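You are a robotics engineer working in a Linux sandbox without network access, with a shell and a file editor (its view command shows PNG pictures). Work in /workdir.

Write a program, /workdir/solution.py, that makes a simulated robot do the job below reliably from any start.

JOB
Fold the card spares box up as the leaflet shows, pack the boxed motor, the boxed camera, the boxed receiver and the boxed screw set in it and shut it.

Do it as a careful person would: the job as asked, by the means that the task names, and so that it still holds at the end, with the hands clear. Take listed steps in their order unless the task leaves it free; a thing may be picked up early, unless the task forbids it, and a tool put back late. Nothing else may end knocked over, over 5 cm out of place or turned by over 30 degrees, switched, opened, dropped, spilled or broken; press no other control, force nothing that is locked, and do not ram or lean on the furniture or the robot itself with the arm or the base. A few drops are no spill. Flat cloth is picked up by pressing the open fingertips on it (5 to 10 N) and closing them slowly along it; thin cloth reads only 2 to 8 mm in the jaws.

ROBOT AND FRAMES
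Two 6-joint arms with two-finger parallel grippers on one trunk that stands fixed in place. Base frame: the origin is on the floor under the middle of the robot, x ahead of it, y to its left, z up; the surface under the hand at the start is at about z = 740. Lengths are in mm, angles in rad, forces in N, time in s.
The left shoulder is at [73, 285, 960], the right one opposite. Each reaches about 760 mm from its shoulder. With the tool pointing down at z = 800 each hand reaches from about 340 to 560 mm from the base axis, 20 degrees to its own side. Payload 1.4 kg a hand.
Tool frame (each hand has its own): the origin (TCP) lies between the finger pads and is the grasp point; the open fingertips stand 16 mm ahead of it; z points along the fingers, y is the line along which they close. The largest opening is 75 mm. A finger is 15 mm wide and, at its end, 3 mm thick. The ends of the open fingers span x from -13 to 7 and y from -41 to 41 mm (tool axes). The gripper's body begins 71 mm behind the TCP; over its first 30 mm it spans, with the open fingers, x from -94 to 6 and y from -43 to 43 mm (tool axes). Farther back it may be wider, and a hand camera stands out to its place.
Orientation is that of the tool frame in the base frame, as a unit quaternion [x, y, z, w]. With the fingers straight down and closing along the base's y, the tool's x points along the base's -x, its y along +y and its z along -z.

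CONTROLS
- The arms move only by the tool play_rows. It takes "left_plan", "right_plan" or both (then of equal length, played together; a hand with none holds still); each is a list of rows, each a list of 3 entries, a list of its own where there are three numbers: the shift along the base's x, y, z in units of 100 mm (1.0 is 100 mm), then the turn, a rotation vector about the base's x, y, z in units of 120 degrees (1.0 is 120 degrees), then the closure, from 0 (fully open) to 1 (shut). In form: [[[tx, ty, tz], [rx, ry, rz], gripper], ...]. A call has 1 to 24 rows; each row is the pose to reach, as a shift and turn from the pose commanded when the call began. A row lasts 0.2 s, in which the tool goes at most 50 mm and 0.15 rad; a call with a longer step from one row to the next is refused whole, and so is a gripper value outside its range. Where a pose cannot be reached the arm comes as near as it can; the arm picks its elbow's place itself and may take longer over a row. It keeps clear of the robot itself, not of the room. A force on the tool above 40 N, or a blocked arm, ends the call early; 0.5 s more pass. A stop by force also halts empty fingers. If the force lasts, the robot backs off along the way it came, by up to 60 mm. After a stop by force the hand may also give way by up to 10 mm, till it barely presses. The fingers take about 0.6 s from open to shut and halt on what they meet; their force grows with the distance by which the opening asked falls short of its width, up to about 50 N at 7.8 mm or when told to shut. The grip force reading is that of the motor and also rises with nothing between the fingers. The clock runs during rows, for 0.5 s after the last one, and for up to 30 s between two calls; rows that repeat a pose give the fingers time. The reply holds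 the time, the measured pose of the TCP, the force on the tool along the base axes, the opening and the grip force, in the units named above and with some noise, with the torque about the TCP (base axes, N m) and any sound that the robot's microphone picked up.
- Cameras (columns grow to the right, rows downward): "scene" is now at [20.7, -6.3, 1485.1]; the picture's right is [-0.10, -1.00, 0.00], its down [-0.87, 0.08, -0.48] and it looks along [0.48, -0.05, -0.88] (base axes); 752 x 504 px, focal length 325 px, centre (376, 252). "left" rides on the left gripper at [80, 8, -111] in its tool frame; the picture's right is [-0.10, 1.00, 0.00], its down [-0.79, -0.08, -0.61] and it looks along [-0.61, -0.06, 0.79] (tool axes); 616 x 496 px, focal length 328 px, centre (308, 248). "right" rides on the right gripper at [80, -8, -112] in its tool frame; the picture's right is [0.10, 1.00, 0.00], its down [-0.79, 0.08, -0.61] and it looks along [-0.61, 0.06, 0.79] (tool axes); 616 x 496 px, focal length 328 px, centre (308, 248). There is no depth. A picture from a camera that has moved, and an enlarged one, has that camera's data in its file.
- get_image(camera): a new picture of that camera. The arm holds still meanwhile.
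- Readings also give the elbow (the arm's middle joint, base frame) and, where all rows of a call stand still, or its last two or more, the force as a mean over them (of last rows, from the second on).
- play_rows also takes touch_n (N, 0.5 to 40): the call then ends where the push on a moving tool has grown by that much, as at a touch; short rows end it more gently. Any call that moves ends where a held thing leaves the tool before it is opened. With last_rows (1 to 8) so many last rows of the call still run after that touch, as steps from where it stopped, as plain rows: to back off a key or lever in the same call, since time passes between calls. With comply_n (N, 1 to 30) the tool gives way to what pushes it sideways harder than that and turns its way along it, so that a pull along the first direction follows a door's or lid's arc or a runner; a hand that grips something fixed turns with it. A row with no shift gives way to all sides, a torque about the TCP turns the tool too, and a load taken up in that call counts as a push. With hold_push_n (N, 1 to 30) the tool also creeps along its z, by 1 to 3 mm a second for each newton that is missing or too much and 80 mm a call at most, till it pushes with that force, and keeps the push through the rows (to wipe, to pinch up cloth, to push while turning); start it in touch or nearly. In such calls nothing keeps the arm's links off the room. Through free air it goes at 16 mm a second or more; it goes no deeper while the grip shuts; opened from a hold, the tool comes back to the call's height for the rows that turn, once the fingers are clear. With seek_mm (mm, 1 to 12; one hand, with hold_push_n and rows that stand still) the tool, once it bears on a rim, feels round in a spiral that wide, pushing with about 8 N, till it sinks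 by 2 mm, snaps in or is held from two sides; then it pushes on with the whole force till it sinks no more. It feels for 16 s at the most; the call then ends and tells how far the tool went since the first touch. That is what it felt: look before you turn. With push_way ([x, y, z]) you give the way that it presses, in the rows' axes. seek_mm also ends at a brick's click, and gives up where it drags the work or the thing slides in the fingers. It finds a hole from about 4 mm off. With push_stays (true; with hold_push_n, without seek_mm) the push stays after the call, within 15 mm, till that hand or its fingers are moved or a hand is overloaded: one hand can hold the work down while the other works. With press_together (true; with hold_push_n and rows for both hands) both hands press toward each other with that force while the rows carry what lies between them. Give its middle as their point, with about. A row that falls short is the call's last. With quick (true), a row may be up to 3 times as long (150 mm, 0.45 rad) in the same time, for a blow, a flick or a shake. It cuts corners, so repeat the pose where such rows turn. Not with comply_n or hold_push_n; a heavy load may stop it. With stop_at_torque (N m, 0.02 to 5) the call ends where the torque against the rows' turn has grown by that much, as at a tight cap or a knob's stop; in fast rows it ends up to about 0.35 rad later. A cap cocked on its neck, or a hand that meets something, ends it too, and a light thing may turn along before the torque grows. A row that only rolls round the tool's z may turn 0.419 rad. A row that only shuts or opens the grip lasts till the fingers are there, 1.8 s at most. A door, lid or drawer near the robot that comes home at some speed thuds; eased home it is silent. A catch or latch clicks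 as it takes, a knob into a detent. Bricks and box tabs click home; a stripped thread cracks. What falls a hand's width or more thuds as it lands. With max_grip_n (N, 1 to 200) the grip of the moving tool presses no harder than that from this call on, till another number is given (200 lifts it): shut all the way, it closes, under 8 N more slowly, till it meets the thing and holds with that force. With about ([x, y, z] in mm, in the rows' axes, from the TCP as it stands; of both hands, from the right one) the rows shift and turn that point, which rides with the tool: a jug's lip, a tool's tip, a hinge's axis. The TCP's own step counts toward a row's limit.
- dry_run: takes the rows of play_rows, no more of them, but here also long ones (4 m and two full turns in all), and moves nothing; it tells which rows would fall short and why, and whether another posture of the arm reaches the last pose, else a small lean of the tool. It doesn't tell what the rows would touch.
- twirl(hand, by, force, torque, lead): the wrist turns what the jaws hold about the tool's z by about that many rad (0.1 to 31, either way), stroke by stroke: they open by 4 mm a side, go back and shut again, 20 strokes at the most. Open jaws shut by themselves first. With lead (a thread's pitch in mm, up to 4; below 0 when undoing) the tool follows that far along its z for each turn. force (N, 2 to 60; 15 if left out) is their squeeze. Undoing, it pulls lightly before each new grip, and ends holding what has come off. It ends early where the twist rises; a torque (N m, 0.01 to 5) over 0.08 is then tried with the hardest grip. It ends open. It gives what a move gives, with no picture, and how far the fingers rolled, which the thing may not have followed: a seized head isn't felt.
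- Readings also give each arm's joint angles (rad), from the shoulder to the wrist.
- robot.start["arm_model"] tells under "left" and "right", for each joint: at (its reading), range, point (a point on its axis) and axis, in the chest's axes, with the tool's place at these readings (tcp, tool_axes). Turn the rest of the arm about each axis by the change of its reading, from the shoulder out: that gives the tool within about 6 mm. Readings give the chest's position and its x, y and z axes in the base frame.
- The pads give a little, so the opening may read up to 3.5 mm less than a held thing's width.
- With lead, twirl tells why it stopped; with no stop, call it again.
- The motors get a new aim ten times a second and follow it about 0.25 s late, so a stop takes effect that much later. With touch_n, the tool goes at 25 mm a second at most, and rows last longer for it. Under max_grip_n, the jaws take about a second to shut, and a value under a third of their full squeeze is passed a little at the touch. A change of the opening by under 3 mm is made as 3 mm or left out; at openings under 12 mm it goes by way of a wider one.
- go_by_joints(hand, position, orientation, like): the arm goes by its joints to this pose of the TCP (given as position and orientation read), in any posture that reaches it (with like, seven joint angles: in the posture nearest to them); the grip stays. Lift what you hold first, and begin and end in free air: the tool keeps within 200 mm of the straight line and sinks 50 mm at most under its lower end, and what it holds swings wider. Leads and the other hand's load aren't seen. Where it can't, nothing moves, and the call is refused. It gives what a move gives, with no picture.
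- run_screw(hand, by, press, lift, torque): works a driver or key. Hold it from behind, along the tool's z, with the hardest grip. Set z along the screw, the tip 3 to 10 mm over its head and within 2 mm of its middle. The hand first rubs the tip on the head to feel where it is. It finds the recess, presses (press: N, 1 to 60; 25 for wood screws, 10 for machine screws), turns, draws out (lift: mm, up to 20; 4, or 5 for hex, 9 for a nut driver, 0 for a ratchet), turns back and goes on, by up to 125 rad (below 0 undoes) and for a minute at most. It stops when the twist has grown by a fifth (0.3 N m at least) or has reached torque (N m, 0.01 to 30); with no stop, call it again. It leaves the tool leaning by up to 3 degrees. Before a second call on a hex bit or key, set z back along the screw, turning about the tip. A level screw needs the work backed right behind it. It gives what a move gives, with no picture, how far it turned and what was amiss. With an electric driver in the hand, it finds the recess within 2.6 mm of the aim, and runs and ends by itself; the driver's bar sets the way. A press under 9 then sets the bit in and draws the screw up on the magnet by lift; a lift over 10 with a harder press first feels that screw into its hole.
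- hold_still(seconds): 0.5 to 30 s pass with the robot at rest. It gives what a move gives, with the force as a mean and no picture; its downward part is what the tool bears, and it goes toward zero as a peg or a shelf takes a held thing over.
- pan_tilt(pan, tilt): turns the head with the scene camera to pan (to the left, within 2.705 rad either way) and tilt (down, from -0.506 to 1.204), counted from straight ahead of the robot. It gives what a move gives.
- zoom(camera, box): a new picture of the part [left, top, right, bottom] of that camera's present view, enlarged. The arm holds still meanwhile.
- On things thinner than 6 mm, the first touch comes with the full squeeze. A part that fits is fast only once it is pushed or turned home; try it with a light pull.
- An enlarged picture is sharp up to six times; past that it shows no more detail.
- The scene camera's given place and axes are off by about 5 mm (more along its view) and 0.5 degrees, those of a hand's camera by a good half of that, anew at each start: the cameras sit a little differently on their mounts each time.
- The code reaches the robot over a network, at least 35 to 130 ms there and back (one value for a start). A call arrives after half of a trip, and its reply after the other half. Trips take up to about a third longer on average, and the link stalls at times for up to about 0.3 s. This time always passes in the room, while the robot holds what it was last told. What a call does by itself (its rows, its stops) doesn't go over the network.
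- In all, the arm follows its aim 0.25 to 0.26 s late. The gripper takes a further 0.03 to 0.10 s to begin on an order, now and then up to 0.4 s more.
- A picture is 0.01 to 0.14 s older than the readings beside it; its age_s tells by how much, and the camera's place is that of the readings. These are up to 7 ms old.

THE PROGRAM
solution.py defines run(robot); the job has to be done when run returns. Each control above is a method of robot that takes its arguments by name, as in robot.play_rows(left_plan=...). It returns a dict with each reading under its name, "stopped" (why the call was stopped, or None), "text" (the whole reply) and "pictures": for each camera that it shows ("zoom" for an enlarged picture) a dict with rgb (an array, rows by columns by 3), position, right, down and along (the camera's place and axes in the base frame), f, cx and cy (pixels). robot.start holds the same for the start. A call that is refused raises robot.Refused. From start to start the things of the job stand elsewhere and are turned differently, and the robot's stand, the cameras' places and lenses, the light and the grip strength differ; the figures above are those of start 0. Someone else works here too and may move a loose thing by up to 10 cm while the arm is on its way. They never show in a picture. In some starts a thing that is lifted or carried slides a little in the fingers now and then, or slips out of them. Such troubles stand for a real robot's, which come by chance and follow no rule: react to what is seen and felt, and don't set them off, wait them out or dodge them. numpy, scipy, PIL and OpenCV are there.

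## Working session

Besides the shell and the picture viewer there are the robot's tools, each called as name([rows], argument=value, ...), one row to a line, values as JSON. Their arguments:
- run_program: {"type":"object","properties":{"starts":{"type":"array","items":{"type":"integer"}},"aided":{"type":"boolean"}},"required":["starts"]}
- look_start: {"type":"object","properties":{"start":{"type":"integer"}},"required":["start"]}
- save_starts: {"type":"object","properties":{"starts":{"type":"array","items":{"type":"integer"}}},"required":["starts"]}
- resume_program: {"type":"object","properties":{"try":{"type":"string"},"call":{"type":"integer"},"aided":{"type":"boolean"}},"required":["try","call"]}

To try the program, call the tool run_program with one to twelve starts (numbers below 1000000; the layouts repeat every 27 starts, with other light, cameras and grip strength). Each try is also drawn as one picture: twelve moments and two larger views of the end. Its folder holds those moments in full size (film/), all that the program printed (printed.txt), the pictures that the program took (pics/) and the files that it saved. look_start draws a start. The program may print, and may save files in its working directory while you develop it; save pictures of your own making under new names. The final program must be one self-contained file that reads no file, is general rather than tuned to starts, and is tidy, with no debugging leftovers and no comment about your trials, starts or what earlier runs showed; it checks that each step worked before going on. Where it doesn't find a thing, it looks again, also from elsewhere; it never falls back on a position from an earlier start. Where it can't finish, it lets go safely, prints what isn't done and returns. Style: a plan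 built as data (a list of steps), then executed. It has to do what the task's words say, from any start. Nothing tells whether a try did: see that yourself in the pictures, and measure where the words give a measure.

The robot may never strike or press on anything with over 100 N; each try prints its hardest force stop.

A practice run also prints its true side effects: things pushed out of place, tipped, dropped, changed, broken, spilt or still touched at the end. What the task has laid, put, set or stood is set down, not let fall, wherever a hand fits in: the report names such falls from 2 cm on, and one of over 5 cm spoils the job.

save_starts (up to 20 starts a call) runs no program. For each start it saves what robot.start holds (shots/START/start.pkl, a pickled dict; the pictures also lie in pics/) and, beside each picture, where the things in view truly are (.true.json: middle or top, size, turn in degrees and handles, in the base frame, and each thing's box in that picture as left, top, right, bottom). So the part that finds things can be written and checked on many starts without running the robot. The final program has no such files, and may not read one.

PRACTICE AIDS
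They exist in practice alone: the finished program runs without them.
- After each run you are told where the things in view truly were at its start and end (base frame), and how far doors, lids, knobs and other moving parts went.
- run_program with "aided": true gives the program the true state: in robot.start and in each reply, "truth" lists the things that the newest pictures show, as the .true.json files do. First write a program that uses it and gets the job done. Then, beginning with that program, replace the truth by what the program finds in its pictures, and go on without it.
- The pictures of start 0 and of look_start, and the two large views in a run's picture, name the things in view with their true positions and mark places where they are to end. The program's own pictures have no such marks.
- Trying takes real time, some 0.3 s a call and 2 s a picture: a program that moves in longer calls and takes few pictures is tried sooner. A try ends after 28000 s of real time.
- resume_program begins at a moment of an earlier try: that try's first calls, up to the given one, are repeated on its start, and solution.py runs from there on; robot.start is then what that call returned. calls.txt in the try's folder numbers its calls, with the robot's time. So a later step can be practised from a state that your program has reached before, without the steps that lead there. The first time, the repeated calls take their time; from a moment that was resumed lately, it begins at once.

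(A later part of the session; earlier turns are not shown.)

```bash
cd /workdir && cut -c1-200 runs/055_start2/out.txt | sed 's/^MARK/M/' | sed 's/| box/|/'
```

```text
blank [471. 154.] 25.00 off [-3. -1.] 0.15 tray [ 440.8 -160.1] -53.35
left misfit [0.8 0.9 0.8 0.8 0.4 1.5 0.6 0.5]
right misfit [1.3 0.7 0.6 0.8 0.7 1.  1.  1. ]
44 LOOK | 474,155,741 -65 0   | 
M lay the blank straight 0 call 44
57 LOOK | 394,98,742 -94 0   | 
M lay the blank straight 1 call 57
70 LOOK | 400,123,742 -99 0   | 
M fold the left side up 0 call 70
89   laid | 400,118,746 -99 2  B=5 F=1 L=50 R=19 | L [ 19 102  24] l-33,38 o2.0 F[ 2  0 -1]
104 LOOK | 396,163,741 -97 0  B=3 lbe=-9 lfe=-9 L=84 R=20 | 
M fold the right side up 0 call 104
125 LOOK | 398,105,742 -97 0  B=3 lbe=-9 lfe=-9 L=84 rfe=-10 R=84 | 
M fold the left front ear in 0 call 125
135   left front ear | 398,105,741 -97 0  B=3 lbe=-9 lfe=135 L=77 rbe=-11 rfe=-10 R=84 | L [-47  69  27] l-22,-14 o0.0 F[-3  0  1] R [ 33 -51   4] l0,-24 o0.0 F[ 1  0 20]
144 LOOK | 398,105,741 -98 0  B=4 lbe=-9 lfe=71 L=77 rfe=-10 R=84 | 
M fold the left back ear in 0 call 144
154   left back ear | 393,101,742 -95 0  lbe=155 lfe=71 L=74 rbe=-12 rlw=1 R=77 | L [44 79 24] l4,24 o0.0 F[ 4 -1 -1] R [ 95 -72   4] l-4,-29 o0.0 F[-1 -1 18]
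163 LOOK | 393,102,741 -95 0  B=2 lbe=81 lfe=71 L=73 rfe=-10 | 
M fold the right front ear in 0 call 163
174   right front ear | 393,102,741 -95 0  B=2 lbe=67 lfe=71 L=75 rbe=-11 rfe=154 R=83 | L [35 49  1] l0,24 o0.0 F[ 1 -1 19] R [-50 -72  30] l4,-24 o0.0 F[-5 -3  1]
183 LOOK | 393,102,742 -95 0  B=2 lbe=66 lfe=71 L=75 rfe=81 | 
M fold the right back ear in 0 call 183
193   right back ear | 388,107,741 -98 0  lbe=72 L=83 rbe=155 rfe=81 rlw=1 R=70 | L [95 67  1] l-3,26 o0.0 F[ 0  1 18] R [ 46 -78  18] l5,-23 o0.0 F[ 6  3 -1]
202 LOOK | 388,107,741 -98 0  B=2 lbe=72 lfe=70 L=83 rfe=81 | 
M raise the front wall 0 call 202
213   under | 391,108,770 -96 10  B=6 lfe=70 L=83 rbe=80 rfe=81 R=77 | L [-158   90    4] l0,38 o0.0 F[0 3 0] R [ -8 -99  68] l-2,-7 o2.0 F[-3 -3  1]
217   rests | 387,102,745 -97 2  B=4 F=1 lfe=70 L=83 rbe=80 rfe=81 R=85 | L [-156   89    4] l-0,38 o0.0 F[ 0  1 -1] R [ -19 -104  123] l-9,-7 o29.9 F[ 0  1 -1]
222   held | 385,99,741 -96 0  B=4 in=1 lbe=72 lfe=70 L=83 rbe=80 rfe=81 R=85 top=1 | L [-162   75   17] l1,42 o0.0 F[1 1 0] R [  7 -24   3] l-4,-26 o75.1 F[-1 -4 25]
224   35 | 385,99,741 -96 0  B=4 in=1 lbe=72 lfe=70 L=83 rbe=80 rfe=81 R=85 top=1 | L [-122   72   52] l-6,43 o0.0 F[ 0  1 -2] R [  7 -25   2] l-4,-26 o75.1 F[ 0 -3 25]
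226   70 | 385,99,741 -96 0  B=4 in=1 lbe=72 lfe=70 L=83 rbe=80 rfe=81 R=85 top=1 | L [-66  79  91] l-8,35 o0.0 F[ 1  0 -2] R [  7 -25   2] l-4,-26 o75.1 F[-1 -3 26]
228   over | 385,99,741 -96 0  B=4 in=1 lbe=72 lfe=70 L=83 rbe=80 rfe=81 R=85 top=1 | L [-10  92  59] l-8,19 o0.0 F[-2  0  1] R [  6 -25   2] l-4,-26 o75.1 F[-1 -4 25]
237 LOOK | 385,99,741 -96 0  B=4 in=1 lbe=72 lfe=70 L=83 rfe=81 top=1 | 
M raise the front wall 1 call 237
248   under | 389,99,770 -94 10  B=6 in=1 lfe=70 L=83 rbe=80 rfe=81 R=76 top=1 | L [-158   87    4] l1,38 o0.0 F[0 2 0] R [ -9 -99  69] l-2,-7 o2.0 F[-4 -3  0]
252   rests | 383,93,746 -96 3  B=4 F=1 in=1 lfe=70 L=83 rbe=80 rfe=81 R=87 top=1 | L [-154   87    4] l-0,38 o0.0 F[0 1 1] R [ -20 -104  123] l-9,-6 o30.3 F[ 0  0 -2]
257   held | 381,91,741 -94 0  B=4 F=8 in=1 lbe=72 lfe=70 L=83 rbe=80 rfe=81 R=87 top=2 | L [-161   84    5] l1,39 o0.0 F[0 4 0] R [  4 -24   2] l-4,-26 o74.5 F[ 1  0 24]
259   35 | 381,91,741 -94 0  B=4 F=39 in=4 lbe=72 lfe=73 L=79 rbe=80 rfe=81 R=86 top=6 | L [-141   82   37] l-0,38 o0.0 F[-4  5 -3] R [  4 -24   2] l-4,-26 o74.5 F[ 1  1 24]
261   70 | 381,91,741 -94 0  B=4 F=91 in=5 lbe=72 lfe=91 L=77 rbe=80 rfe=90 R=84 top=6 | L [-79  76  87] l-4,35 o0.0 F[-2  1 -1] R [  4 -24   2] l-4,-26 o74.5 F[-1 -1 22]
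263   over | 381,91,741 -94 0  B=4 F=94 in=9 lbe=72 lfe=106 L=77 rbe=80 rfe=129 R=82 top=15 | L [-74  67  71] l6,26 o0.0 F[-12   1  11] R [  5 -24   2] l-4,-26 o74.5 F[ 1 -1 23]
272 LOOK | 381,91,741 -94 0  B=4 F=50 in=1 lbe=72 lfe=76 L=77 rfe=81 R=82 top=1 | 
M set the sides upright 0 call 272
277   upright | 382,92,746 -94 3  B=4 F=48 in=1 lbe=72 lfe=88 L=91 rbe=80 rfe=88 R=92 top=1 | L [-16 101  29] l0,30 o0.0 F[ 0  5 -2] R [ -15 -101   27] l0,-31 o0.0 F[-3 -7  0]
286 LOOK | 381,91,741 -94 0  B=4 F=48 in=1 lbe=72 lfe=84 L=86 rfe=85 top=1 | 
M roll the inner wall over 0 call 286
295   113 | 380,87,741 -94 0  F=91 in=12 lbe=72 lfe=91 L=85 rbe=80 rfe=92 R=86 top=15 | L [-87  21  85] l-4,33 o49.3 F[-8 -1  0] R [ 39 -47   2] l-2,-30 o75.1 F[-1 -1 23]
297   157 | 380,87,741 -94 0  F=91 in=13 lbe=72 lfe=94 L=85 rbe=80 rfe=93 R=86 top=53 | L [-67  19  66] l-4,33 o49.6 F[-4 -1  5] R [ 40 -47   2] l-2,-30 o75.1 F[-2 -2 25]
299   203 | 380,87,741 -94 0  F=88 in=15 lbe=72 lfe=91 L=90 rbe=80 rfe=91 R=90 top=97 | L [-65  17  36] l-3,34 o46.9 F[1 0 6] R [ 40 -47   2] l-2,-30 o75.1 F[-1 -3 24]
301   237 | 380,87,741 -94 0  F=88 in=42 lbe=72 lfe=90 L=90 rbe=80 rfe=90 R=90 top=98 | L [-66  16  24] l-3,34 o29.2 F[1 0 9] R [ 40 -47   2] l-2,-30 o75.1 F[-2 -2 24]
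305   shut | 381,87,741 -94 0  F=88 in=80 lbe=72 lfe=90 L=90 rbe=80 rfe=90 R=89 top=85 | L [-72  16  23] l-2,35 o15.6 F[0 1 3] R [ 40 -47   2] l-2,-30 o75.1 F[-1 -2 25]
308   alone | 384,86,742 -94 0  B=2 F=89 in=91 lbe=72 lfe=90 L=90 rbe=80 rfe=90 R=89 top=78 | L [-69  16  24] l-3,35 o13.9 F[0 0 1]
310   leant | 384,86,741 -95 0  B=3 F=91 in=103 lbe=72 lfe=90 L=90 rbe=80 rfe=90 R=89 top=78 | L [-75  17  19] l15,35 o13.3 F[ 0 -2 20]
  # 311 heard: click, click
318 LOOK | 375,95,741 -94 0  B=4 F=89 in=98 lbe=72 lfe=90 L=90 rfe=90 top=80 | 
M firm the left back ear 0 call 318
328   ear | 375,95,741 -94 0  B=2 F=89 in=98 lbe=169 lfe=90 L=90 rbe=80 rfe=90 R=89 top=80 | L [52 96 10] l-5,-0 o12.6 F[ 4 -1 -2] R [-39 -53   3] l1,-25 o0.0 F[ 1 -1 24]
337 LOOK | 375,95,741 -95 0  B=2 F=89 in=98 lbe=92 lfe=90 L=90 rfe=90 top=80 | 
M firm the right back ear 0 call 337
347   ear | 375,95,741 -95 0  B=2 F=89 in=98 lbe=92 lfe=90 L=90 rbe=165 rfe=90 R=89 top=80 | L [-38  49   1] l1,25 o0.0 F[ 2  0 23] R [ 59 -94   7] l-18,-0 o13.3 F[ 3  3 -1]
356 LOOK | 375,95,741 -95 0  B=2 F=89 in=98 lbe=92 lfe=90 L=90 rfe=90 top=80 | 
M raise the back wall and lid 0 call 356
367 LOOK | 362,94,763 -98 16  B=3 F=90 in=100 lbe=92 lfe=90 L=90 rbe=90 rfe=90 R=89 top=81 | R [-77 -42  -6] l-17,-43 o8.5 F[-1 -2  8]
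372   under | 362,94,764 -98 17  F=90 in=100 lbe=92 lfe=90 lid=-1 rbe=90 rfe=90 R=89 top=81 | L [188 112   7] l-14,47 o0.0 F[ 4  3 -3] R [-77 -42  -6] l-17,-43 o8.5 F[-1 -1  8]
374   32 | 369,96,745 -97 2  F=90 in=99 lbe=92 lfe=90 llw=5 lid=8 rbe=90 rfe=90 R=89 top=81 | L [186 117  13] l-16,47 o0.0 F[ 5  2 -3] R [-69 -40  -6] l-1,-41 o8.5 F[-3 -3  5]
376   upright | 364,98,743 -96 1  F=90 in=99 lbe=92 lfe=90 llw=10 L=90 lid=13 rfe=90 R=89 top=81 | L [ 68 118  55] l-15,46 o0.0 F[ 6  2 -1] R [-73 -41  -6] l1,-41 o8.5 F[-1 -3  7]
389 LOOK | 364,97,741 -97 0  B=43 F=89 in=98 lbe=92 lfe=90 llw=2 L=90 rfe=90 top=81 | 
M fold the tuck in 0 call 389
400 LOOK | 367,110,743 -39 1  B=42 F=90 in=100 lbe=92 lfe=90 L=90 rbe=90 rfe=90 R=89 top=81 | R [-76 -12  18] l-1,-30 o8.5 F[-4  0  5]
405   under tuck | 367,109,743 -39 1  F=90 in=100 lfe=90 L=90 rfe=90 rlw=1 R=89 top=81 | L [210 -59 147] l18,41 o46.2 F[ 3 -3  0] R [-77 -12  17] l-1,-30 o8.5 F[-4  1  3]
408   taken | 366,109,742 -39 1  F=90 in=100 lfe=90 L=90 lid=2 lf=25 rfe=90 rlw=1 R=89 top=81 | L [215 -55 154] l19,42 o2.0 F[-5  3  0] R [-78 -12  17] l-0,-30 o8.5 F[-3  1  3]
411   far | 366,109,742 -39 0  F=90 in=100 lfe=90 L=90 lf=108 rfe=90 rlw=1 R=89 top=81 | L [258 -56  20] l-18,41 o2.0 F[2 0 1] R [-76 -10  17] l1,-30 o8.5 F[-3 -1  4]
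425 LOOK | 364,190,741 -95 0  B=11 F=89 in=98 lbe=92 lfe=90 L=90 rfe=90 R=89 top=81 | 
M fold the right wing in 0 call 425
FAILED fold the right wing in the right hand did not get hold of the front wall
437 LOOK | 380,226,741 -100 0  B=11 F=89 in=98 lbe=92 lfe=90 L=90 rbe=90 rfe=90 R=92 top=81 | 
M fold the right wing in 1 call 437
FAILED fold the right wing in the right hand did not get hold of the front wall
449 LOOK | 396,263,741 -104 0  B=11 F=89 in=98 lbe=92 lfe=90 L=90 rbe=90 rfe=90 R=92 top=81 | 
M fold the right wing in 2 call 449
FAILED fold the right wing in the right hand did not get hold of the front wall
461 LOOK | 415,296,741 -108 0  B=11 F=89 in=98 lbe=92 lfe=90 L=90 rbe=90 rfe=90 R=92 top=81 | 
LEFT ['fold the right wing in']
M end call 461
```

```bash
cd /workdir && cat > dev/oo <<'E'
#!/bin/bash
# oo RUN [from-pattern] : compact out.txt
cd /workdir; d=$(ls -d runs/$1* | tail -1)
sed -n "/${2:-.}/,\$p" $d/out.txt | sed 's/^MARK/M/; s/| box/|/; s/ call [0-9]*$//; s/approached as far as the arm can: //' | python3 -c "
import sys,re
last={}
for l in sys.stdin:
    l=l.rstrip()
    def f(m):
        k,v=m.group(1),float(m.group(2)); o=last.get(k)
        if o is not None and abs(o-v)<2.5: return ''
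        last[k]=v; return m.group(0)
    print(re.sub(r' +',' ',re.sub(r'\b([A-Za-z]+)=(-?[\d.]+) ?',f,l))[:${3:-200}])"
E
chmod +x dev/oo; dev/oo 055_start10
```

```text
blank [324. 172.] -30.00 off [-4. 0.] 0.12 tray [272.5 -98.1] 14.84
 # 10 left hand out of reach, row 10 (row 10: the arm would meet the robot's body; short by 6.0 mm and 0.052 rad)
 # 11 left hand out of reach, row 1 (row 1: the arm would meet the robot's body; short by 7.0 mm and 0.052 rad)
 # 12 left hand out of reach, row 1 (row 1: the arm would meet the robot's body; short by 5.0 mm and 0.017 rad)
left misfit [1.8 0.8 0.8 1.1 0.7 1.3 0.6 0.8]
right misfit [1.5 1.2 0.8 1.1 0.9 0.7 1. 0.9]
48 LOOK | 328,172,741 -120 0 |
M lay the blank straight 0
62 LOOK | 354,193,742 -103 0 |
M fold the left side up 0
81 laid | 352,186,744 -103 2 B=5 F=1 L=50 R=19 | L [ 17 100 23] l-34,38 o2.2 F[ 2 3 -2]
96 LOOK | 371,229,741 -88 0 lbe=-11 lfe=-11 L=84 |
M fold the right side up 0
118 LOOK | 386,172,741 -97 0 rfe=-11 |
M fold the left front ear in 0
128 left front ear | 386,172,741 -97 0 lfe=142 L=78 rbe=-12 R=83 | L [-43 70 29] l-23,-14 o0.0 F[-3 0 1] R [ 35 -52 4] l-4,-29 o0.0 F[ 1 0 18]
138 LOOK | 386,172,742 -97 0 lfe=74 |
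M fold the left back ear in 0
 # 142 stopped in row 11 (right hand): the arm was blocked (hand on something outside); the commanded pose is now the measured one
FAILED fold the left back ear in stopped in row 11 (right hand): the arm was blocked (hand on something outside); the commanded pose is now the measured one
153 LOOK | 384,170,741 -98 0 |
M fold the left back ear in 1
163 left back ear | 381,168,742 -96 0 lbe=156 rlw=1 R=74 | L [47 75 24] l1,24 o0.0 F[4 0 0] R [ 94 -75 4] l-7,-31 o0.0 F[-1 -3 21]
173 LOOK | 381,168,742 -96 0 B=2 lbe=81 L=75 |
M fold the right front ear in 0
184 right front ear | 381,168,741 -96 0 lbe=52 L=88 rfe=154 R=82 | L [43 45 2] l-2,25 o0.0 F[ 1 0 17] R [-49 -72 26] l4,-23 o0.0 F[-4 -4 1]
194 LOOK | 381,169,741 -96 0 lbe=63 rfe=81 |
M fold the right back ear in 0
204 right back ear | 381,169,742 -96 0 L=92 rbe=169 R=74 | L [86 63 36] l-1,28 o0.0 F[-2 3 31] R [ 42 -77 16] l3,-25 o0.0 F[2 2 0]
214 LOOK | 381,169,742 -96 0 L=88 |
M raise the front wall 0
225 under | 384,169,770 -95 11 B=7 rbe=87 R=78 | L [-156 92 5] l0,38 o0.0 F[-2 6 2] R [ -8 -99 68] l-2,-5 o2.2 F[-4 -3 0]
229 rests | 381,165,745 -96 3 B=4 R=87 | L [-154 90 5] l-1,38 o0.0 F[0 3 1] R [ -22 -101 123] l-9,-5 o30.2 F[-1 -1 -1]
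234 held | 380,163,741 -95 0 F=8 in=2 top=2 | L [-159 84 5] l1,39 o0.0 F[0 3 3] R [ 11 -25 2] l-5,-26 o74.5 F[ 0 -2 23]
236 35 | 380,163,741 -95 0 F=35 L=83 top=6 | L [-142 83 36] l0,37 o0.0 F[-4 5 -3] R [ 11 -25 2] l-5,-26 o74.5 F[-1 -3 23]
238 70 | 380,162,741 -95 0 F=88 lfe=89 L=79 rfe=89 R=84 | L [-82 80 82] l-4,34 o0.0 F[-2 1 -2] R [ 11 -25 2] l-5,-26 o74.5 F[-1 -3 23]
240 over | 380,162,741 -95 0 F=94 in=9 lfe=111 rfe=130 top=14 | L [-74 67 68] l6,25 o0.0 F[-12 -2 9] R [ 11 -25 2] l-5,-26 o74.5 F[ 0 -2 23]
250 LOOK | 380,162,741 -95 0 F=49 in=1 lfe=78 rfe=81 top=1 |
M set the sides upright 0
255 upright | 381,165,745 -97 3 lfe=88 L=91 rfe=88 R=92 | L [-10 101 27] l-0,30 o0.0 F[ 2 6 -3] R [ -16 -101 28] l1,-30 o0.0 F[-3 -8 1]
265 LOOK | 381,165,741 -97 0 lfe=84 L=87 rfe=85 |
M roll the inner wall over 0
274 113 | 382,165,741 -97 0 F=91 in=12 lfe=90 rfe=90 R=86 top=14 | L [-88 21 87] l-5,33 o50.1 F[-7 -2 0] R [ 44 -49 2] l-3,-29 o74.8 F[ 0 -2 23]
276 157 | 382,165,741 -97 0 lfe=93 top=54 | L [-65 20 66] l-5,33 o50.4 F[-4 -3 4] R [ 44 -49 2] l-3,-29 o74.8 F[-1 -2 24]
278 203 | 382,165,741 -97 0 F=87 lfe=90 L=90 R=90 top=98 | L [-64 18 37] l-4,33 o47.6 F[ 1 -1 6] R [ 44 -49 2] l-3,-29 o74.8 F[-1 -4 23]
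280 237 | 382,165,741 -97 0 in=42 | L [-65 17 25] l-4,34 o29.4 F[0 1 7] R [ 44 -49 2] l-3,-29 o74.8 F[-2 -3 24]
284 shut | 382,165,741 -97 0 in=77 top=86 | L [-70 18 24] l-3,35 o16.2 F[1 0 2] R [ 44 -49 2] l-3,-29 o74.8 F[-2 -3 24]
287 alone | 384,165,742 -98 0 in=85 top=81 | L [-69 18 24] l-3,35 o15.1 F[1 1 2]
 # 288 heard: click, click
289 leant | 384,165,741 -98 0 F=91 in=100 | L [-78 17 20] l15,36 o13.7 F[ 1 -3 18]
297 LOOK | 377,172,741 -99 0 |
M firm the left back ear 0
307 ear | 377,172,741 -99 0 lbe=169 | L [48 97 8] l-4,-0 o12.6 F[ 3 0 -1] R [-34 -53 3] l-0,-25 o0.0 F[ 0 -2 22]
316 LOOK | 377,172,741 -99 0 lbe=92 |
M firm the right back ear 0
326 ear | 377,172,741 -99 0 rbe=161 | L [-40 49 2] l1,25 o0.0 F[ 2 3 22] R [ 62 -91 10] l-25,-1 o13.4 F[ 3 4 -2]
335 LOOK | 377,172,741 -99 0 |
M raise the back wall and lid 0
346 LOOK | 359,162,763 -98 16 rbe=90 | R [-77 -42 -3] l-17,-42 o8.7 F[1 2 6]
351 under | 359,162,763 -98 17 lid=-1 | L [188 110 9] l-13,47 o0.0 F[ 5 3 -2] R [-77 -42 -3] l-17,-43 o8.7 F[0 0 8]
353 32 | 365,163,743 -98 1 llw=5 lid=8 | L [186 118 12] l-16,47 o0.0 F[ 7 4 -4] R [-67 -40 -3] l-1,-41 o8.7 F[-2 -6 7]
355 upright | 360,166,742 -97 0 llw=10 lid=13 | L [ 67 119 57] l-15,46 o0.0 F[ 6 3 -1] R [-71 -39 -3] l1,-41 o8.7 F[-2 -5 7]
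368 LOOK | 363,167,741 -98 0 B=42 llw=2 |
M fold the tuck in 0
379 LOOK | 340,178,744 -33 1 | R [-75 -10 21] l-2,-30 o8.7 F[-4 0 5]
384 under tuck | 340,177,743 -33 1 | L [211 -57 150] l19,41 o45.6 F[ 4 -2 1] R [-77 -10 20] l-1,-30 o8.7 F[-4 0 4]
387 taken | 339,176,743 -33 1 lid=2 lf=26 | L [218 -55 152] l20,42 o2.2 F[-4 1 0] R [-77 -9 20] l-1,-30 o8.7 F[-3 1 5]
390 far | 340,177,741 -33 0 lf=108 | L [257 -56 21] l-19,41 o2.2 F[ 2 -1 0] R [-75 -11 20] l1,-30 o8.7 F[-6 2 6]
403 LOOK | 349,257,741 -84 0 B=10 |
M fold the right wing in 0
414 LOOK | 341,254,742 -101 0 | R [-72 -64 32] l-1,-54 o8.7 F[0 2 6]
419 under right wing | 341,254,742 -101 0 lid=-1 | L [ 182 -108 22] l-39,-44 o46.2 F[ 3 -4 -1] R [-72 -64 32] l-1,-54 o8.7 F[-1 2 8]
422 taken | 340,254,741 -101 0 B=3 lid=5 rlw=47 | L [ 179 -108 32] l-40,-46 o2.2 F[-1 1 1] R [-73 -64 32] l-0,-54 o8.7 F[0 1 7]
429 far | 344,256,741 -101 0 lf=56 rlw=150 | L [184 -69 14] l-38,60 o2.2 F[-4 -1 4] R [-70 -62 32] l0,-54 o8.7 F[-2 -4 7]
441 LOOK | 343,254,741 -100 0 |
M fold the left wing in 0
452 LOOK | 351,200,744 -85 2 | R [-75 -34 19] l-3,-40 o8.7 F[ 0 2 10]
457 under left wing | 351,200,745 -85 2 lid=-1 | L [204 105 21] l-44,44 o45.9 F[ 2 1 -3] R [-75 -34 19] l-3,-40 o8.7 F[1 2 8]
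460 taken | 350,200,744 -85 2 llw=47 lid=2 | L [199 107 28] l-44,45 o2.2 F[ 0 -3 -1] R [-75 -34 19] l-3,-40 o8.7 F[1 3 8]
467 far | 353,201,741 -86 0 llw=150 lid=-2 | L [202 73 13] l-48,-60 o2.0 F[-4 3 3] R [-71 -34 22] l0,-39 o8.7 F[-2 -3 7]
480 LOOK | 353,201,741 -86 0 B=6 llw=89 |
M stand the lid up again 0
491 LOOK | 361,165,755 -97 10 | R [-77 -41 6] l-11,-42 o8.7 F[ 0 -1 11]
496 under | 361,165,756 -98 11 | L [198 83 11] l-16,47 o0.0 F[5 4 0] R [-76 -41 6] l-12,-43 o8.7 F[1 1 7]
498 32 | 364,166,741 -98 0 B=34 lid=1 | L [178 79 23] l-15,48 o0.0 F[ 5 3 -2] R [-69 -39 6] l-1,-42 o8.7 F[-2 -3 6]
500 upright | 359,169,741 -96 0 B=91 lid=13 | L [71 84 67] l-17,45 o0.0 F[6 2 0] R [-74 -40 6] l2,-42 o8.7 F[-2 -4 9]
514 LOOK | 347,166,741 -105 0 B=42 |
M pack the boxed receiver 0
531 LOOK | 347,166,741 -105 0 |
 boxed receiver [33. 38.2 13. ] 0
M pack the boxed screw set 0
549 LOOK | 347,166,741 -105 0 |
 boxed screw set [ 33.9 -36.3 14. ] 0
M pack the boxed motor 0
567 LOOK | 347,166,741 -105 0 |
 boxed motor [-21.1 38.8 18. ] 0
M pack the boxed camera 0
585 LOOK | 347,166,741 -105 0 |
 boxed camera [-21.7 -34. 17. ] 0
M shut the lid 0
597 LOOK | 380,170,741 -84 0 | R [-72 -64 41] l-0,-58 o8.7 F[-3 -1 4]
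603 120 | 378,171,742 -83 0 lid=28 rlw=88 | L [ 23 49 152] l1,40 o0.0 F[5 1 0] R [-73 -65 41] l1,-58 o8.7 F[-2 -1 8]
606 free | 376,169,741 -81 0 | L [ 22 50 152] l1,40 o0.0 F[4 1 1] R [ -75 -104 107] l3,-57 o23.5 F[-2 0 -1]
610 LOOK | 322,148,741 -63 0 B=90 lid=19 | L [ 56 46 117] l14,31 o0.0 F[ 4 0 -1] R [-49 -78 105] l-26,-55 o23.5 F[ 0 2 -2]
M low
613 thumb | 320,147,741 -62 0 lid=25 | L [ 56 46 116] l13,31 o0.0 F[ 4 0 -1] R [ 3 -20 183] l-24,-41 o0.0 F[5 1 2]
617 alone | 320,147,741 -62 0 lid=71 | L [75 3 97] l1,18 o0.0 F[-3 1 0] R [-75 -22 89] l-25,-40 o0.0 F[ 1 -2 3]
619 backed | 320,147,741 -62 0 | L [74 7 49] l1,17 o0.0 F[2 0 8] R [-74 -21 88] l-25,-40 o0.0 F[-2 0 1]
621 69 82 [ 4.3 0. -1.7] | 320,147,741 -62 0 lf=65 | L [72 6 49] l1,17 o0.0 F[ 4 0 10] R [-74 -24 82] l-25,-40 o0.0 F[-8 0 3]
 miss [1.1 3.8 1. ]
623 69 95 [ 7.2 1. -3.1] | 305,141,741 -62 0 lid=66 lf=56 | L [57 8 49] l5,18 o0.0 F[4 1 9] R [-31 -26 103] l-35,-42 o0.0 F[-3 0 1]
 miss [-37.1 6.1 -22.3]
625 70 102 [ 7.1 1.5 -3.5] | 305,141,741 -62 0 | L [57 8 49] l5,18 o0.0 F[ 5 -1 10] R [-33 -25 97] l-34,-42 o0.0 F[-3 -1 1]
 miss [-33.5 3.8 -20.2]
627 70 102 [ 5.6 1.8 -3.6] | 305,141,741 -62 0 | L [58 8 49] l4,18 o0.0 F[-1 1 7] R [-42 -20 91] l-32,-42 o0.0 F[1 0 2]
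 miss [-24.2 -0.3 -14.7]
629 75 103 [ 4.5 1.6 -2.7] | 305,141,741 -62 0 lid=72 | L [58 9 49] l4,17 o0.0 F[ 1 -2 5] R [-43 -17 83] l-32,-44 o0.0 F[0 0 2]
 miss [-24.3 -4.6 -18.6]
631 79 101 [ 2.8 1.4 -2.3] | 305,141,741 -62 0 lid=82 | L [58 9 48] l4,17 o0.0 F[ 1 -2 6] R [-53 -15 66] l-30,-43 o0.0 F[1 0 3]
 miss [-15.7 -6.3 -12.2]
633 82 99 [ 1.2 0.8 -1.6] | 305,141,741 -62 0 lf=47 | L [58 10 48] l4,17 o0.0 F[ 0 -1 6] R [-57 -14 62] l-29,-43 o0.0 F[ 1 -1 5]
 miss [-12.8 -7.2 -14.9]
635 off | 305,141,741 -62 0 lid=85 | L [58 10 47] l4,17 o0.0 F[-1 0 16] R [-72 -14 63] l-29,-43 o0.0 F[4 1 0]
638 home | 305,141,741 -62 0 lid=89 lf=14 | L [59 10 47] l4,17 o0.0 F[ 0 1 17] R [-53 -26 54] l-15,-30 o0.0 F[-2 -1 10]
646 LOOK | 305,141,741 -62 0 B=51 lbe=89 lid=54 lf=33 |
M shut the lid 1
655 LOOK | 362,175,741 -81 0 | R [-71 -69 38] l0,-57 o8.7 F[-5 -2 7]
661 120 | 361,176,741 -80 0 lid=62 rbe=93 | L [ 19 46 155] l1,40 o0.0 F[3 1 0] R [-72 -69 38] l1,-57 o8.7 F[-3 -2 5]
664 free | 361,175,741 -79 0 | L [ 19 47 154] l1,40 o0.0 F[2 1 0] R [ -63 -104 108] l-2,-57 o23.5 F[ 0 1 -2]
668 LOOK | 314,163,741 -64 0 B=65 lbe=95 | L [ 42 42 119] l10,32 o0.0 F[2 1 0] R [-45 -93 106] l-24,-56 o23.5 F[-1 1 -2]
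M low
671 thumb | 314,163,741 -64 0 | L [ 41 42 119] l10,32 o0.0 F[4 2 1] R [-39 -22 164] l-23,-40 o0.0 F[ 1 -1 2]
675 alone | 314,163,741 -64 0 B=59 lbe=92 | L [76 5 97] l-0,18 o0.0 F[-1 2 0] R [-81 -25 92] l-24,-39 o0.0 F[1 0 2]
677 backed | 292,154,741 -64 0 B=64 rbe=90 | L [76 12 46] l-1,16 o0.0 F[1 0 5] R [-74 -24 97] l-26,-40 o0.0 F[-2 0 0]
679 69 82 [ 8.4 -0. -2.7] | 240,138,741 -61 0 B=48 lid=67 lf=28 | L [31 27 38] l9,13 o0.0 F[3 0 5] R [-34 -29 103] l-35,-41 o0.0 F[-5 -1 1]
 miss [-38.4 9. -19.3]
681 69 95 [ 6.7 0.4 -2.5] | 240,138,741 -61 0 | L [35 30 37] l8,12 o0.0 F[-2 0 1] R [-35 -28 97] l-34,-41 o0.0 F[-4 -2 1]
 miss [-33.1 8.1 -16.8]
683 70 102 [ 5.3 0.8 -2.3] | 241,140,741 -60 0 B=45 lid=71 lf=38 | L [39 30 36] l7,12 o0.0 F[-1 2 0] R [-40 -26 91] l-32,-41 o0.0 F[-2 -3 1]
 miss [-26.5 5. -14. ]
685 70 102 [ 3.8 1.1 -2.3] | 240,141,741 -60 0 lf=42 | L [47 29 36] l5,12 o0.0 F[-2 1 -1] R [-49 -24 86] l-30,-42 o0.0 F[ 1 -1 2]
 miss [-17.8 3. -9. ]
687 75 103 [ 2.5 1.2 -1.3] | 240,143,741 -60 0 B=50 lid=65 | L [52 27 36] l4,13 o0.0 F[-1 1 0] R [-57 -17 74] l-28,-42 o0.0 F[0 0 2]
 miss [-10.5 -4.5 -10. ]
689 79 101 [ 1.8 0.9 -1.1] | 240,143,741 -60 0 | L [57 25 35] l3,13 o0.0 F[ 1 -1 1] R [-62 -18 60] l-27,-42 o0.0 F[ 1 -1 1]
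 miss [-7.4 -3.5 -5.9]
691 82 99 [ 0.8 0.3 -0.3] | 240,143,741 -60 0 | L [59 24 34] l2,13 o0.0 F[2 0 0] R [-66 -19 52] l-26,-42 o0.0 F[0 0 2]
 miss [-4.3 -2.3 -5.5]
693 off | 240,143,741 -60 0 B=56 lid=62 | L [53 40 19] l3,9 o0.0 F[-3 2 2] R [-83 -22 47] l-25,-40 o0.0 F[ 2 1 -2]
696 home | 259,144,741 -38 0 B=45 lid=73 | L [62 39 19] l1,9 o0.0 F[-2 1 1] R [-69 -35 34] l-10,-27 o0.0 F[1 0 3]
703 LOOK | 259,144,741 -38 0 B=51 lid=55 |
M shut the lid 2
713 LOOK | 360,176,741 -80 0 top=78 | R [-72 -70 35] l-0,-57 o8.7 F[-4 -1 6]
719 120 | 359,178,741 -79 0 lid=63 rbe=94 | L [ 23 45 156] l0,41 o0.0 F[3 1 1] R [-72 -69 35] l0,-57 o8.7 F[-4 -2 5]
722 free | 360,177,741 -78 0 | L [ 21 46 154] l1,40 o0.0 F[3 1 0] R [ -62 -107 107] l-4,-57 o23.8 F[ 0 0 -1]
726 LOOK | 307,161,741 -61 0 B=64 lbe=97 | L [ 45 41 116] l12,31 o0.0 F[3 1 1] R [-43 -95 106] l-28,-55 o23.8 F[ 0 1 -2]
M low
729 thumb | 307,161,741 -61 0 | L [ 45 41 115] l12,31 o0.0 F[3 1 1] R [-42 -24 155] l-23,-39 o0.0 F[1 0 2]
733 alone | 307,161,741 -60 0 B=58 lbe=92 lid=60 | L [78 4 99] l-0,18 o0.0 F[-1 1 1] R [-81 -25 88] l-23,-39 o0.0 F[ 1 -2 1]
735 backed | 286,151,741 -61 0 B=64 rbe=90 | L [77 12 46] l-1,16 o0.0 F[2 0 5] R [-74 -24 91] l-25,-40 o0.0 F[-1 -2 0]
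737 69 82 [ 7. -0. -2.3] | 245,140,741 -62 0 B=53 lid=65 lf=30 | L [43 26 39] l6,13 o0.0 F[4 0 6] R [-39 -28 98] l-33,-41 o0.0 F[-5 -2 2]
 miss [-33. 7.8 -14.7]
739 69 95 [ 6.7 0.1 -2.1] | 244,138,741 -61 0 B=49 lid=69 | L [45 26 37] l6,13 o0.0 F[3 0 4] R [-37 -27 97] l-33,-42 o0.0 F[-5 -3 1]
 miss [-31.4 6.7 -16.9]
741 70 102 [ 5.3 0.5 -2. ] | 244,139,741 -61 0 lf=36 | L [47 28 37] l5,13 o0.0 F[0 2 2] R [-41 -27 90] l-32,-41 o0.0 F[-4 -3 2]
 miss [-25.6 5.8 -13.6]
743 70 102 [ 3.9 0.9 -2. ] | 244,139,741 -61 0 lf=42 | L [49 28 37] l5,12 o0.0 F[-2 1 1] R [-46 -24 86] l-30,-41 o0.0 F[ 0 -2 2]
 miss [-20.2 3.2 -9.4]
745 75 103 [ 2.6 0.9 -0.7] | 244,140,741 -61 0 B=46 lid=72 lf=54 | L [50 30 37] l5,12 o0.0 F[0 0 2] R [-48 -23 79] l-30,-42 o0.0 F[ 0 -2 4]
 miss [-19.3 1.4 -14.8]
747 79 101 [ 2.1 1.6 -1.3] | 244,140,741 -61 0 lf=68 rbe=94 | L [48 30 36] l5,12 o0.0 F[ 3 -1 4] R [-50 -22 69] l-30,-42 o0.0 F[-1 -5 4]
 miss [-19.1 0.8 -15.1]
749 82 99 [ 1.7 2.4 -2.1] | 244,140,741 -61 0 lbe=95 lf=83 | L [48 30 35] l5,12 o0.0 F[5 0 5] R [-50 -22 62] l-31,-43 o0.0 F[ 0 -5 6]
 miss [-20.5 0.2 -15.1]
751 off | 243,140,741 -61 0 rbe=97 | L [48 33 33] l5,11 o0.0 F[-1 1 10] R [-81 -22 52] l-26,-40 o0.0 F[ 4 0 -3]
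754 home | 254,139,741 -55 0 lbe=99 | L [55 30 35] l4,12 o0.0 F[ 1 0 10] R [-64 -35 34] l-12,-27 o0.0 F[-1 -1 4]
761 LOOK | 254,139,741 -55 0 B=50 lbe=92 lid=55 lf=55 rbe=90 |
LEFT ['shut the lid']
M end
```

```bash
cd /workdir && dev/oo 055_start23 . 170 | grep -v miss
```

```text
blank [459. 52.] -5.00 off [8. 1.] -0.62 tray [ 381.2 -209.2] -89.24
left misfit [1.2 1.2 0.5 1. 1.3 1.9 1. 1. ]
right misfit [1.7 1.1 1.1 1.1 1.1 1.7 1.3 1.5]
43 LOOK | 451,51,741 -94 0 |
M lay the blank straight 0
56 LOOK | 380,77,742 -95 0 |
M fold the left side up 0
75 laid | 377,70,744 -96 1 B=5 F=1 L=51 R=19 | L [ 19 102 22] l-33,37 o2.1 F[1 1 3]
91 LOOK | 389,124,741 -101 0 lbe=-9 lfe=-9 L=77 |
M fold the right side up 0
113 LOOK | 389,67,741 -97 0 rfe=-13 R=79 |
M fold the left front ear in 0
123 left front ear | 389,67,741 -97 0 lfe=143 L=74 rbe=-13 | L [-41 71 29] l-23,-13 o0.0 F[-3 1 1] R [ 34 -52 1] l0,-23 o0.0 F[ 1 0 20]
132 LOOK | 389,67,741 -97 0 lfe=75 |
M fold the left back ear in 0
142 left back ear | 380,60,742 -92 0 lbe=141 rlw=1 | L [49 80 23] l3,23 o0.0 F[ 4 -1 0] R [ 94 -73 1] l-2,-26 o0.0 F[-1 -1 19]
151 LOOK | 380,60,741 -92 0 lbe=72 |
M fold the right front ear in 0
162 right front ear | 380,60,741 -92 0 B=2 rfe=159 R=83 | L [33 50 1] l1,24 o0.0 F[ 0 0 18] R [-50 -75 27] l4,-24 o0.0 F[-5 -2 0]
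171 LOOK | 380,60,742 -92 0 rfe=84 |
M fold the right back ear in 0
181 right back ear | 373,67,741 -97 0 rbe=139 R=74 | L [95 71 1] l-2,25 o0.0 F[ 2 0 19] R [ 51 -75 23] l3,-24 o0.0 F[5 1 0]
190 LOOK | 373,67,741 -97 0 |
M raise the front wall 0
201 under | 373,66,772 -96 9 B=5 rbe=72 R=70 | L [-159 88 5] l1,38 o0.0 F[0 1 2] R [ -6 -105 66] l-3,-15 o2.1 F[-2 -1 -1]
205 rests | 367,62,746 -97 4 R=77 | L [-157 88 4] l0,38 o0.0 F[0 1 2] R [ -18 -114 124] l-10,-16 o30.1 F[-1 1 -1]
210 held | 366,61,741 -96 0 F=9 in=1 top=2 | L [-160 87 4] l1,38 o0.0 F[0 4 2] R [ 6 -24 0] l-4,-26 o75.0 F[ 1 0 23]
212 35 | 366,61,741 -96 0 F=38 top=5 | L [-142 85 34] l0,37 o0.0 F[-4 9 -3] R [ 6 -24 0] l-4,-26 o75.0 F[ 1 -1 24]
214 70 | 366,61,741 -96 0 F=91 in=4 lfe=92 rfe=92 | L [-82 75 86] l-4,35 o0.0 F[-3 1 -3] R [ 6 -24 0] l-4,-26 o75.0 F[ 2 0 22]
216 over | 366,61,741 -96 0 F=99 in=7 lfe=131 rfe=142 top=11 | L [-75 70 66] l6,25 o0.0 F[-9 -2 6] R [ 6 -24 0] l-4,-26 o74.9 F[ 1 0 22]
225 LOOK | 366,61,741 -96 0 F=52 in=1 lfe=75 L=71 rfe=84 top=1 |
M set the sides upright 0
230 upright | 367,62,747 -97 2 B=2 lfe=88 L=92 rfe=88 R=92 | L [-16 101 28] l1,30 o0.0 F[ 0 5 -3] R [ -15 -101 26] l-0,-31 o0.0 F[-1 -6 1]
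239 LOOK | 366,61,741 -97 0 lfe=84 L=87 R=88 |
M roll the inner wall over 0
248 113 | 366,59,741 -97 0 F=91 in=12 lfe=91 rbe=41 top=15 | L [-86 21 86] l-5,33 o49.3 F[-7 -1 1] R [ 42 -45 0] l-2,-30 o75.0 F[ 1 1 21]
250 157 | 366,59,741 -97 0 top=52 | L [-66 19 67] l-4,33 o49.4 F[-4 0 4] R [ 42 -45 0] l-2,-30 o75.0 F[ 2 0 21]
252 203 | 366,59,741 -97 0 L=90 top=98 | L [-63 17 34] l-4,33 o49.8 F[ 1 -1 6] R [ 42 -45 0] l-2,-30 o75.0 F[ 1 0 23]
254 237 | 366,59,741 -97 0 in=41 | L [-66 15 24] l-4,34 o29.3 F[1 1 7] R [ 42 -45 0] l-2,-30 o75.0 F[ 1 0 22]
258 shut | 366,59,741 -97 0 F=88 in=74 top=89 | L [-72 16 23] l-2,35 o16.8 F[0 0 3] R [ 43 -45 0] l-2,-30 o75.0 F[ 0 0 22]
261 alone | 376,58,742 -97 0 in=98 rbe=56 top=74 | L [-63 15 24] l-5,35 o12.2 F[1 0 2]
 # 262 heard: click, click
263 leant | 377,58,741 -97 0 F=91 in=93 top=88 | L [-68 16 18] l13,34 o12.6 F[ 0 -3 18]
271 LOOK | 361,72,741 -98 0 |
M firm the left back ear 0
281 ear | 361,72,741 -98 0 lbe=165 | L [51 95 8] l-7,-0 o13.1 F[ 4 -1 -2] R [-38 -52 2] l0,-24 o0.0 F[ 0 0 22]
290 LOOK | 361,72,741 -98 0 lbe=90 |
M firm the right back ear 0
300 ear | 361,72,741 -98 0 rbe=168 | L [-39 50 2] l1,25 o0.0 F[ 0 1 22] R [ 57 -96 8] l-13,0 o13.1 F[ 4 3 -2]
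309 LOOK | 361,72,741 -98 0 |
M raise the back wall and lid 0
320 LOOK | 344,53,763 -97 16 rbe=91 | R [-79 -40 -5] l-17,-43 o8.6 F[-1 -2 10]
325 under | 344,53,764 -97 17 lid=-1 | L [189 113 12] l-13,48 o0.0 F[ 4 1 -2] R [-78 -40 -4] l-17,-43 o8.6 F[ 0 -1 8]
327 32 | 352,52,745 -97 2 llw=5 lid=8 | L [188 114 17] l-16,48 o0.0 F[ 3 2 -1] R [-67 -40 -5] l-1,-41 o8.6 F[-3 -4 6]
329 upright | 346,56,743 -95 1 llw=9 lid=12 | L [ 67 118 57] l-15,46 o0.0 F[ 7 2 -1] R [-72 -40 -5] l1,-41 o8.6 F[-2 -4 7]
341 LOOK | 347,56,741 -96 0 llw=2 |
M fold the tuck in 0
352 LOOK | 323,67,743 -46 1 B=42 | R [-75 -11 18] l-1,-30 o8.6 F[-2 1 2]
357 under tuck | 323,67,742 -46 1 | L [212 -56 149] l18,41 o46.2 F[ 3 -3 0] R [-75 -11 18] l-1,-30 o8.6 F[-2 1 4]
360 taken | 323,66,742 -46 0 lid=2 lf=26 | L [218 -57 154] l19,42 o2.1 F[-4 3 0] R [-76 -11 18] l-1,-30 o8.6 F[-2 1 4]
363 far | 323,67,742 -45 0 lf=109 | L [259 -54 22] l-19,41 o1.9 F[ 1 -1 0] R [-75 -11 17] l1,-30 o8.6 F[-3 2 5]
377 LOOK | 337,153,741 -102 0 B=10 |
M fold the right wing in 0
388 LOOK | 331,240,742 -102 1 | R [-76 -59 34] l-0,-54 o8.6 F[0 0 7]
393 under right wing | 331,241,742 -102 0 lid=-1 | L [ 182 -112 21] l-38,-43 o45.9 F[ 3 -5 1] R [-76 -59 34] l-0,-54 o8.6 F[-2 0 7]
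396 taken | 329,242,741 -101 0 B=2 lid=5 rlw=47 top=85 | L [ 176 -105 29] l-38,-46 o2.2 F[-1 3 1] R [-78 -60 34] l1,-54 o8.6 F[ 1 -1 8]
403 far | 336,235,741 -103 0 lf=56 rlw=150 | L [184 -73 15] l-38,60 o1.9 F[-4 -1 3] R [-71 -63 35] l-0,-55 o8.6 F[1 4 3]
416 LOOK | 332,230,741 -101 0 B=5 |
M fold the left wing in 0
427 LOOK | 339,138,744 -95 2 in=96 | R [-77 -36 17] l-2,-40 o8.6 F[ 0 2 11]
432 under left wing | 339,138,745 -95 2 lid=-1 | L [203 105 22] l-45,44 o45.4 F[ 3 2 -1] R [-77 -36 17] l-3,-40 o8.6 F[0 1 9]
435 taken | 339,138,744 -95 2 llw=46 lid=3 | L [199 109 29] l-45,46 o2.2 F[ 1 -3 0] R [-77 -35 17] l-3,-40 o8.6 F[1 3 9]
442 far | 341,140,741 -95 0 B=1 llw=150 lid=-1 | L [203 75 13] l-47,-60 o2.1 F[-4 4 4] R [-73 -33 20] l1,-39 o8.6 F[-2 -3 7]
455 LOOK | 342,140,741 -95 0 B=6 llw=88 |
M stand the lid up again 0
466 LOOK | 343,59,754 -97 9 | R [-78 -40 5] l-10,-43 o8.6 F[-1 -2 12]
471 under | 343,59,755 -97 10 | L [203 86 12] l-16,46 o0.0 F[3 3 1] R [-77 -40 5] l-10,-43 o8.6 F[0 1 9]
473 32 | 345,61,741 -97 0 B=35 | L [177 76 23] l-14,48 o0.0 F[ 4 2 -3] R [-73 -37 5] l0,-42 o8.6 F[-2 -2 5]
475 upright | 341,65,742 -95 0 B=91 lid=11 | L [71 85 66] l-17,45 o0.0 F[7 2 0] R [-76 -37 5] l2,-42 o8.6 F[-2 -3 8]
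488 LOOK | 334,59,741 -104 0 rlw=89 |
M pack the boxed receiver 0
505 LOOK | 328,97,741 -98 0 B=41 |
 boxed receiver [47.8 -2.7 13. ] 0
M pack the boxed screw set 0
523 LOOK | 333,103,741 -98 0 |
 boxed screw set [ 32.7 -48.1 24. ] 29
M pack the boxed motor 0
541 LOOK | 333,103,741 -98 0 |
 boxed motor [-19.1 36.8 18. ] 0
M pack the boxed camera 0
559 LOOK | 333,103,741 -98 0 |
 boxed camera [-21.6 -34.2 17. ] 0
M shut the lid 0
571 LOOK | 351,71,741 -94 0 | R [-75 -65 41] l1,-58 o8.6 F[-4 -2 8]
578 120 | 351,71,742 -94 0 lid=30 | L [ 22 49 150] l1,39 o0.0 F[4 2 0] R [-75 -65 41] l1,-58 o8.6 F[-3 -2 8]
581 free | 350,71,741 -93 0 | L [ 21 49 150] l1,39 o0.0 F[4 1 0] R [ -65 -102 111] l-3,-58 o23.7 F[ 0 1 -2]
585 LOOK | 306,66,741 -78 0 B=91 | L [ 36 47 116] l9,32 o0.0 F[4 0 1] R [-49 -87 107] l-24,-56 o23.7 F[ 0 1 -3]
M low
588 thumb | 306,66,741 -78 0 lid=34 lf=62 | L [ 35 48 113] l9,31 o0.0 F[2 0 0] R [-28 -20 168] l-25,-40 o0.0 F[ 1 -2 3]
592 alone | 306,66,741 -78 0 lid=68 lf=68 | L [73 7 92] l0,17 o0.0 F[-2 1 1] R [-78 -22 87] l-24,-40 o0.0 F[ 1 -1 3]
594 backed | 306,66,741 -78 0 | L [71 7 50] l1,17 o0.0 F[ 0 1 10] R [-77 -22 88] l-25,-40 o0.0 F[-2 -1 0]
596 69 82 [ 4.3 0. -1.7] | 306,66,741 -78 0 lid=75 | L [70 6 48] l1,17 o0.0 F[ 4 0 11] R [-71 -25 81] l-25,-40 o0.0 F[-7 -1 3]
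598 69 95 [ 6.3 0.7 -2.3] | 306,66,741 -78 0 lid=78 lf=65 | L [70 6 48] l1,17 o0.0 F[ 6 0 11] R [-71 -25 76] l-24,-39 o0.0 F[-9 -2 2]
600 70 102 [ 8. 1.6 -2.8] | 286,63,741 -77 0 lid=81 lf=56 | L [49 8 47] l6,17 o0.0 F[ 5 0 10] R [-30 -19 100] l-36,-43 o0.0 F[-2 -2 1]
602 70 102 [ 6.9 2.2 -3.5] | 285,63,741 -77 0 | L [51 9 47] l6,17 o0.0 F[ 1 1 11] R [-41 -19 92] l-33,-42 o0.0 F[1 0 2]
604 75 103 [ 5.8 2.4 -3.2] | 285,63,741 -77 0 | L [51 9 48] l6,17 o0.0 F[ 3 -1 8] R [-46 -18 78] l-31,-43 o0.0 F[ 1 -1 2]
606 79 101 [ 4. 2.5 -2.8] | 285,63,741 -77 0 | L [51 9 48] l6,17 o0.0 F[ 3 -2 8] R [-54 -15 66] l-29,-43 o0.0 F[1 0 2]
608 82 99 [ 2.3 2.2 -2.7] | 285,63,741 -77 0 lid=85 lf=45 | L [51 9 48] l5,17 o0.0 F[ 2 -2 9] R [-56 -10 61] l-30,-45 o0.0 F[0 0 5]
 # 609 right hand out of reach, row 5 (row 5: the arm would meet the robot's body; short by 4.0 mm and 0.0 rad)
 # 610 right hand out of reach, row 1 (row 1: the arm would meet the robot's body; short by 4.0 mm and 0.0 rad)
612 off | 285,63,741 -77 0 lf=41 | L [51 10 46] l6,17 o0.0 F[-3 2 18] R [-66 -11 62] l-29,-44 o0.0 F[3 1 1]
615 home | 285,63,741 -77 0 B=87 lid=91 lf=7 | L [54 11 46] l5,17 o0.0 F[-2 1 18] R [-44 -28 53] l-15,-30 o0.0 F[-2 -2 14]
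624 LOOK | 286,63,741 -77 0 B=51 lid=55 lf=20 |
M shut the lid 1
633 LOOK | 352,73,741 -94 0 | R [-76 -69 38] l1,-57 o8.6 F[-3 -2 6]
639 120 | 348,75,741 -93 0 lid=63 | L [ 21 46 153] l1,40 o0.0 F[4 1 0] R [-77 -68 39] l3,-57 o8.6 F[-2 -2 6]
642 free | 348,75,741 -92 0 lbe=94 | L [ 20 46 151] l1,40 o0.0 F[3 1 0] R [ -65 -104 112] l-3,-58 o23.7 F[-1 1 -2]
646 LOOK | 293,72,741 -73 0 B=64 | L [ 48 37 114] l13,31 o0.0 F[2 0 0] R [-45 -91 109] l-31,-55 o23.7 F[ 0 1 -2]
M low
649 thumb | 293,72,741 -73 0 rbe=95 | L [ 48 37 113] l13,30 o0.0 F[ 3 0 -1] R [-33 -24 170] l-23,-39 o0.0 F[2 1 2]
653 alone | 293,72,741 -73 0 B=59 lbe=90 | L [75 6 96] l-0,17 o0.0 F[-2 3 0] R [-81 -27 97] l-24,-39 o0.0 F[0 0 2]
655 backed | 265,64,741 -70 0 B=64 rbe=91 | L [73 16 40] l0,15 o0.0 F[ 2 -1 4] R [-72 -25 102] l-26,-40 o0.0 F[-1 -1 0]
657 69 82 [ 8.4 0. -2.7] | 220,51,741 -59 0 B=55 lid=59 | L [24 40 29] l10,10 o0.0 F[1 0 2] R [-35 -28 102] l-36,-41 o0.0 F[-2 -2 1]
659 69 95 [ 7.3 1. -3.3] | 220,51,741 -59 0 | L [28 42 28] l9,9 o0.0 F[-2 1 0] R [-37 -23 96] l-33,-42 o0.0 F[-2 -2 1]
661 70 102 [ 5.9 1.4 -3.4] | 220,51,741 -59 0 | L [36 39 28] l8,10 o0.0 F[-3 0 -2] R [-41 -21 92] l-32,-42 o0.0 F[0 0 3]
663 70 102 [ 4.7 2. -4. ] | 220,51,741 -59 0 | L [41 37 27] l6,10 o0.0 F[-1 0 -1] R [-53 -23 81] l-28,-41 o0.0 F[1 0 2]
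665 75 103 [ 3.4 2.1 -2.9] | 220,51,741 -59 0 | L [45 35 26] l5,10 o0.0 F[ 1 -1 0] R [-57 -17 71] l-28,-42 o0.0 F[1 0 2]
667 79 101 [ 2.5 1.4 -1.5] | 220,51,741 -59 0 | L [49 33 26] l5,11 o0.0 F[ 3 -2 -1] R [-60 -16 62] l-28,-42 o0.0 F[1 0 2]
669 82 99 [ 1.3 0.7 -0.8] | 220,51,741 -59 0 | L [52 32 25] l4,11 o0.0 F[ 2 -2 -1] R [-65 -18 51] l-27,-42 o0.0 F[ 0 -1 2]
 # 670 right hand out of reach, row 1 (row 1: the arm would meet the robot's body; short by 6.0 mm and 0.035 rad)
 # 671 right hand out of reach, row 1 (row 1: the arm would meet the robot's body; short by 3.0 mm and 0.0 rad)
 # 672 right hand out of reach, row 2 (row 2: the arm would meet the robot's body; short by 4.0 mm and 0.017 rad)
 # 673 right hand out of reach, row 1 (row 1: the arm would meet the robot's body; short by 4.0 mm and 0.0 rad)
 # 674 right hand out of reach, row 1 (row 1: the arm would meet the robot's body; short by 3.0 mm and 0.0 rad)
676 off | 220,51,741 -59 0 | L [51 49 13] l3,7 o0.0 F[-3 2 0] R [-67 -17 50] l-26,-42 o0.0 F[0 0 2]
679 home | 237,52,741 -44 0 B=50 lid=65 | L [57 50 12] l2,7 o0.0 F[-2 2 2] R [-49 -30 34] l-12,-29 o0.0 F[1 1 3]
686 LOOK | 237,52,741 -44 0 lid=56 lf=6 |
M shut the lid 2
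 # 691 right hand out of reach, row 2 (row 2: the arm would meet the robot's body; short by 5.0 mm and 0.0 rad)
 # 692 right hand out of reach, row 1 (row 1: the arm would meet the robot's body; short by 7.0 mm and 0.0 rad)
 # 693 right hand out of reach, row 1 (row 1: the arm would meet the robot's body; short by 8.0 mm and 0.0 rad)
 # 694 right hand out of reach, row 1 (row 1: the arm would meet the robot's body; short by 8.0 mm and 0.0 rad)
 # 695 right hand out of reach, row 1 (row 1: the arm would meet the robot's body; short by 9.0 mm and 0.0 rad)
702 LOOK | 350,162,741 -101 0 | R [-73 -50 116] l0,-30 o40.2 F[-1 0 -2]
FAILED shut the lid the right hand did not get hold of the front wall
715 LOOK | 350,162,741 -101 0 |
LEFT ['shut the lid']
M end
```

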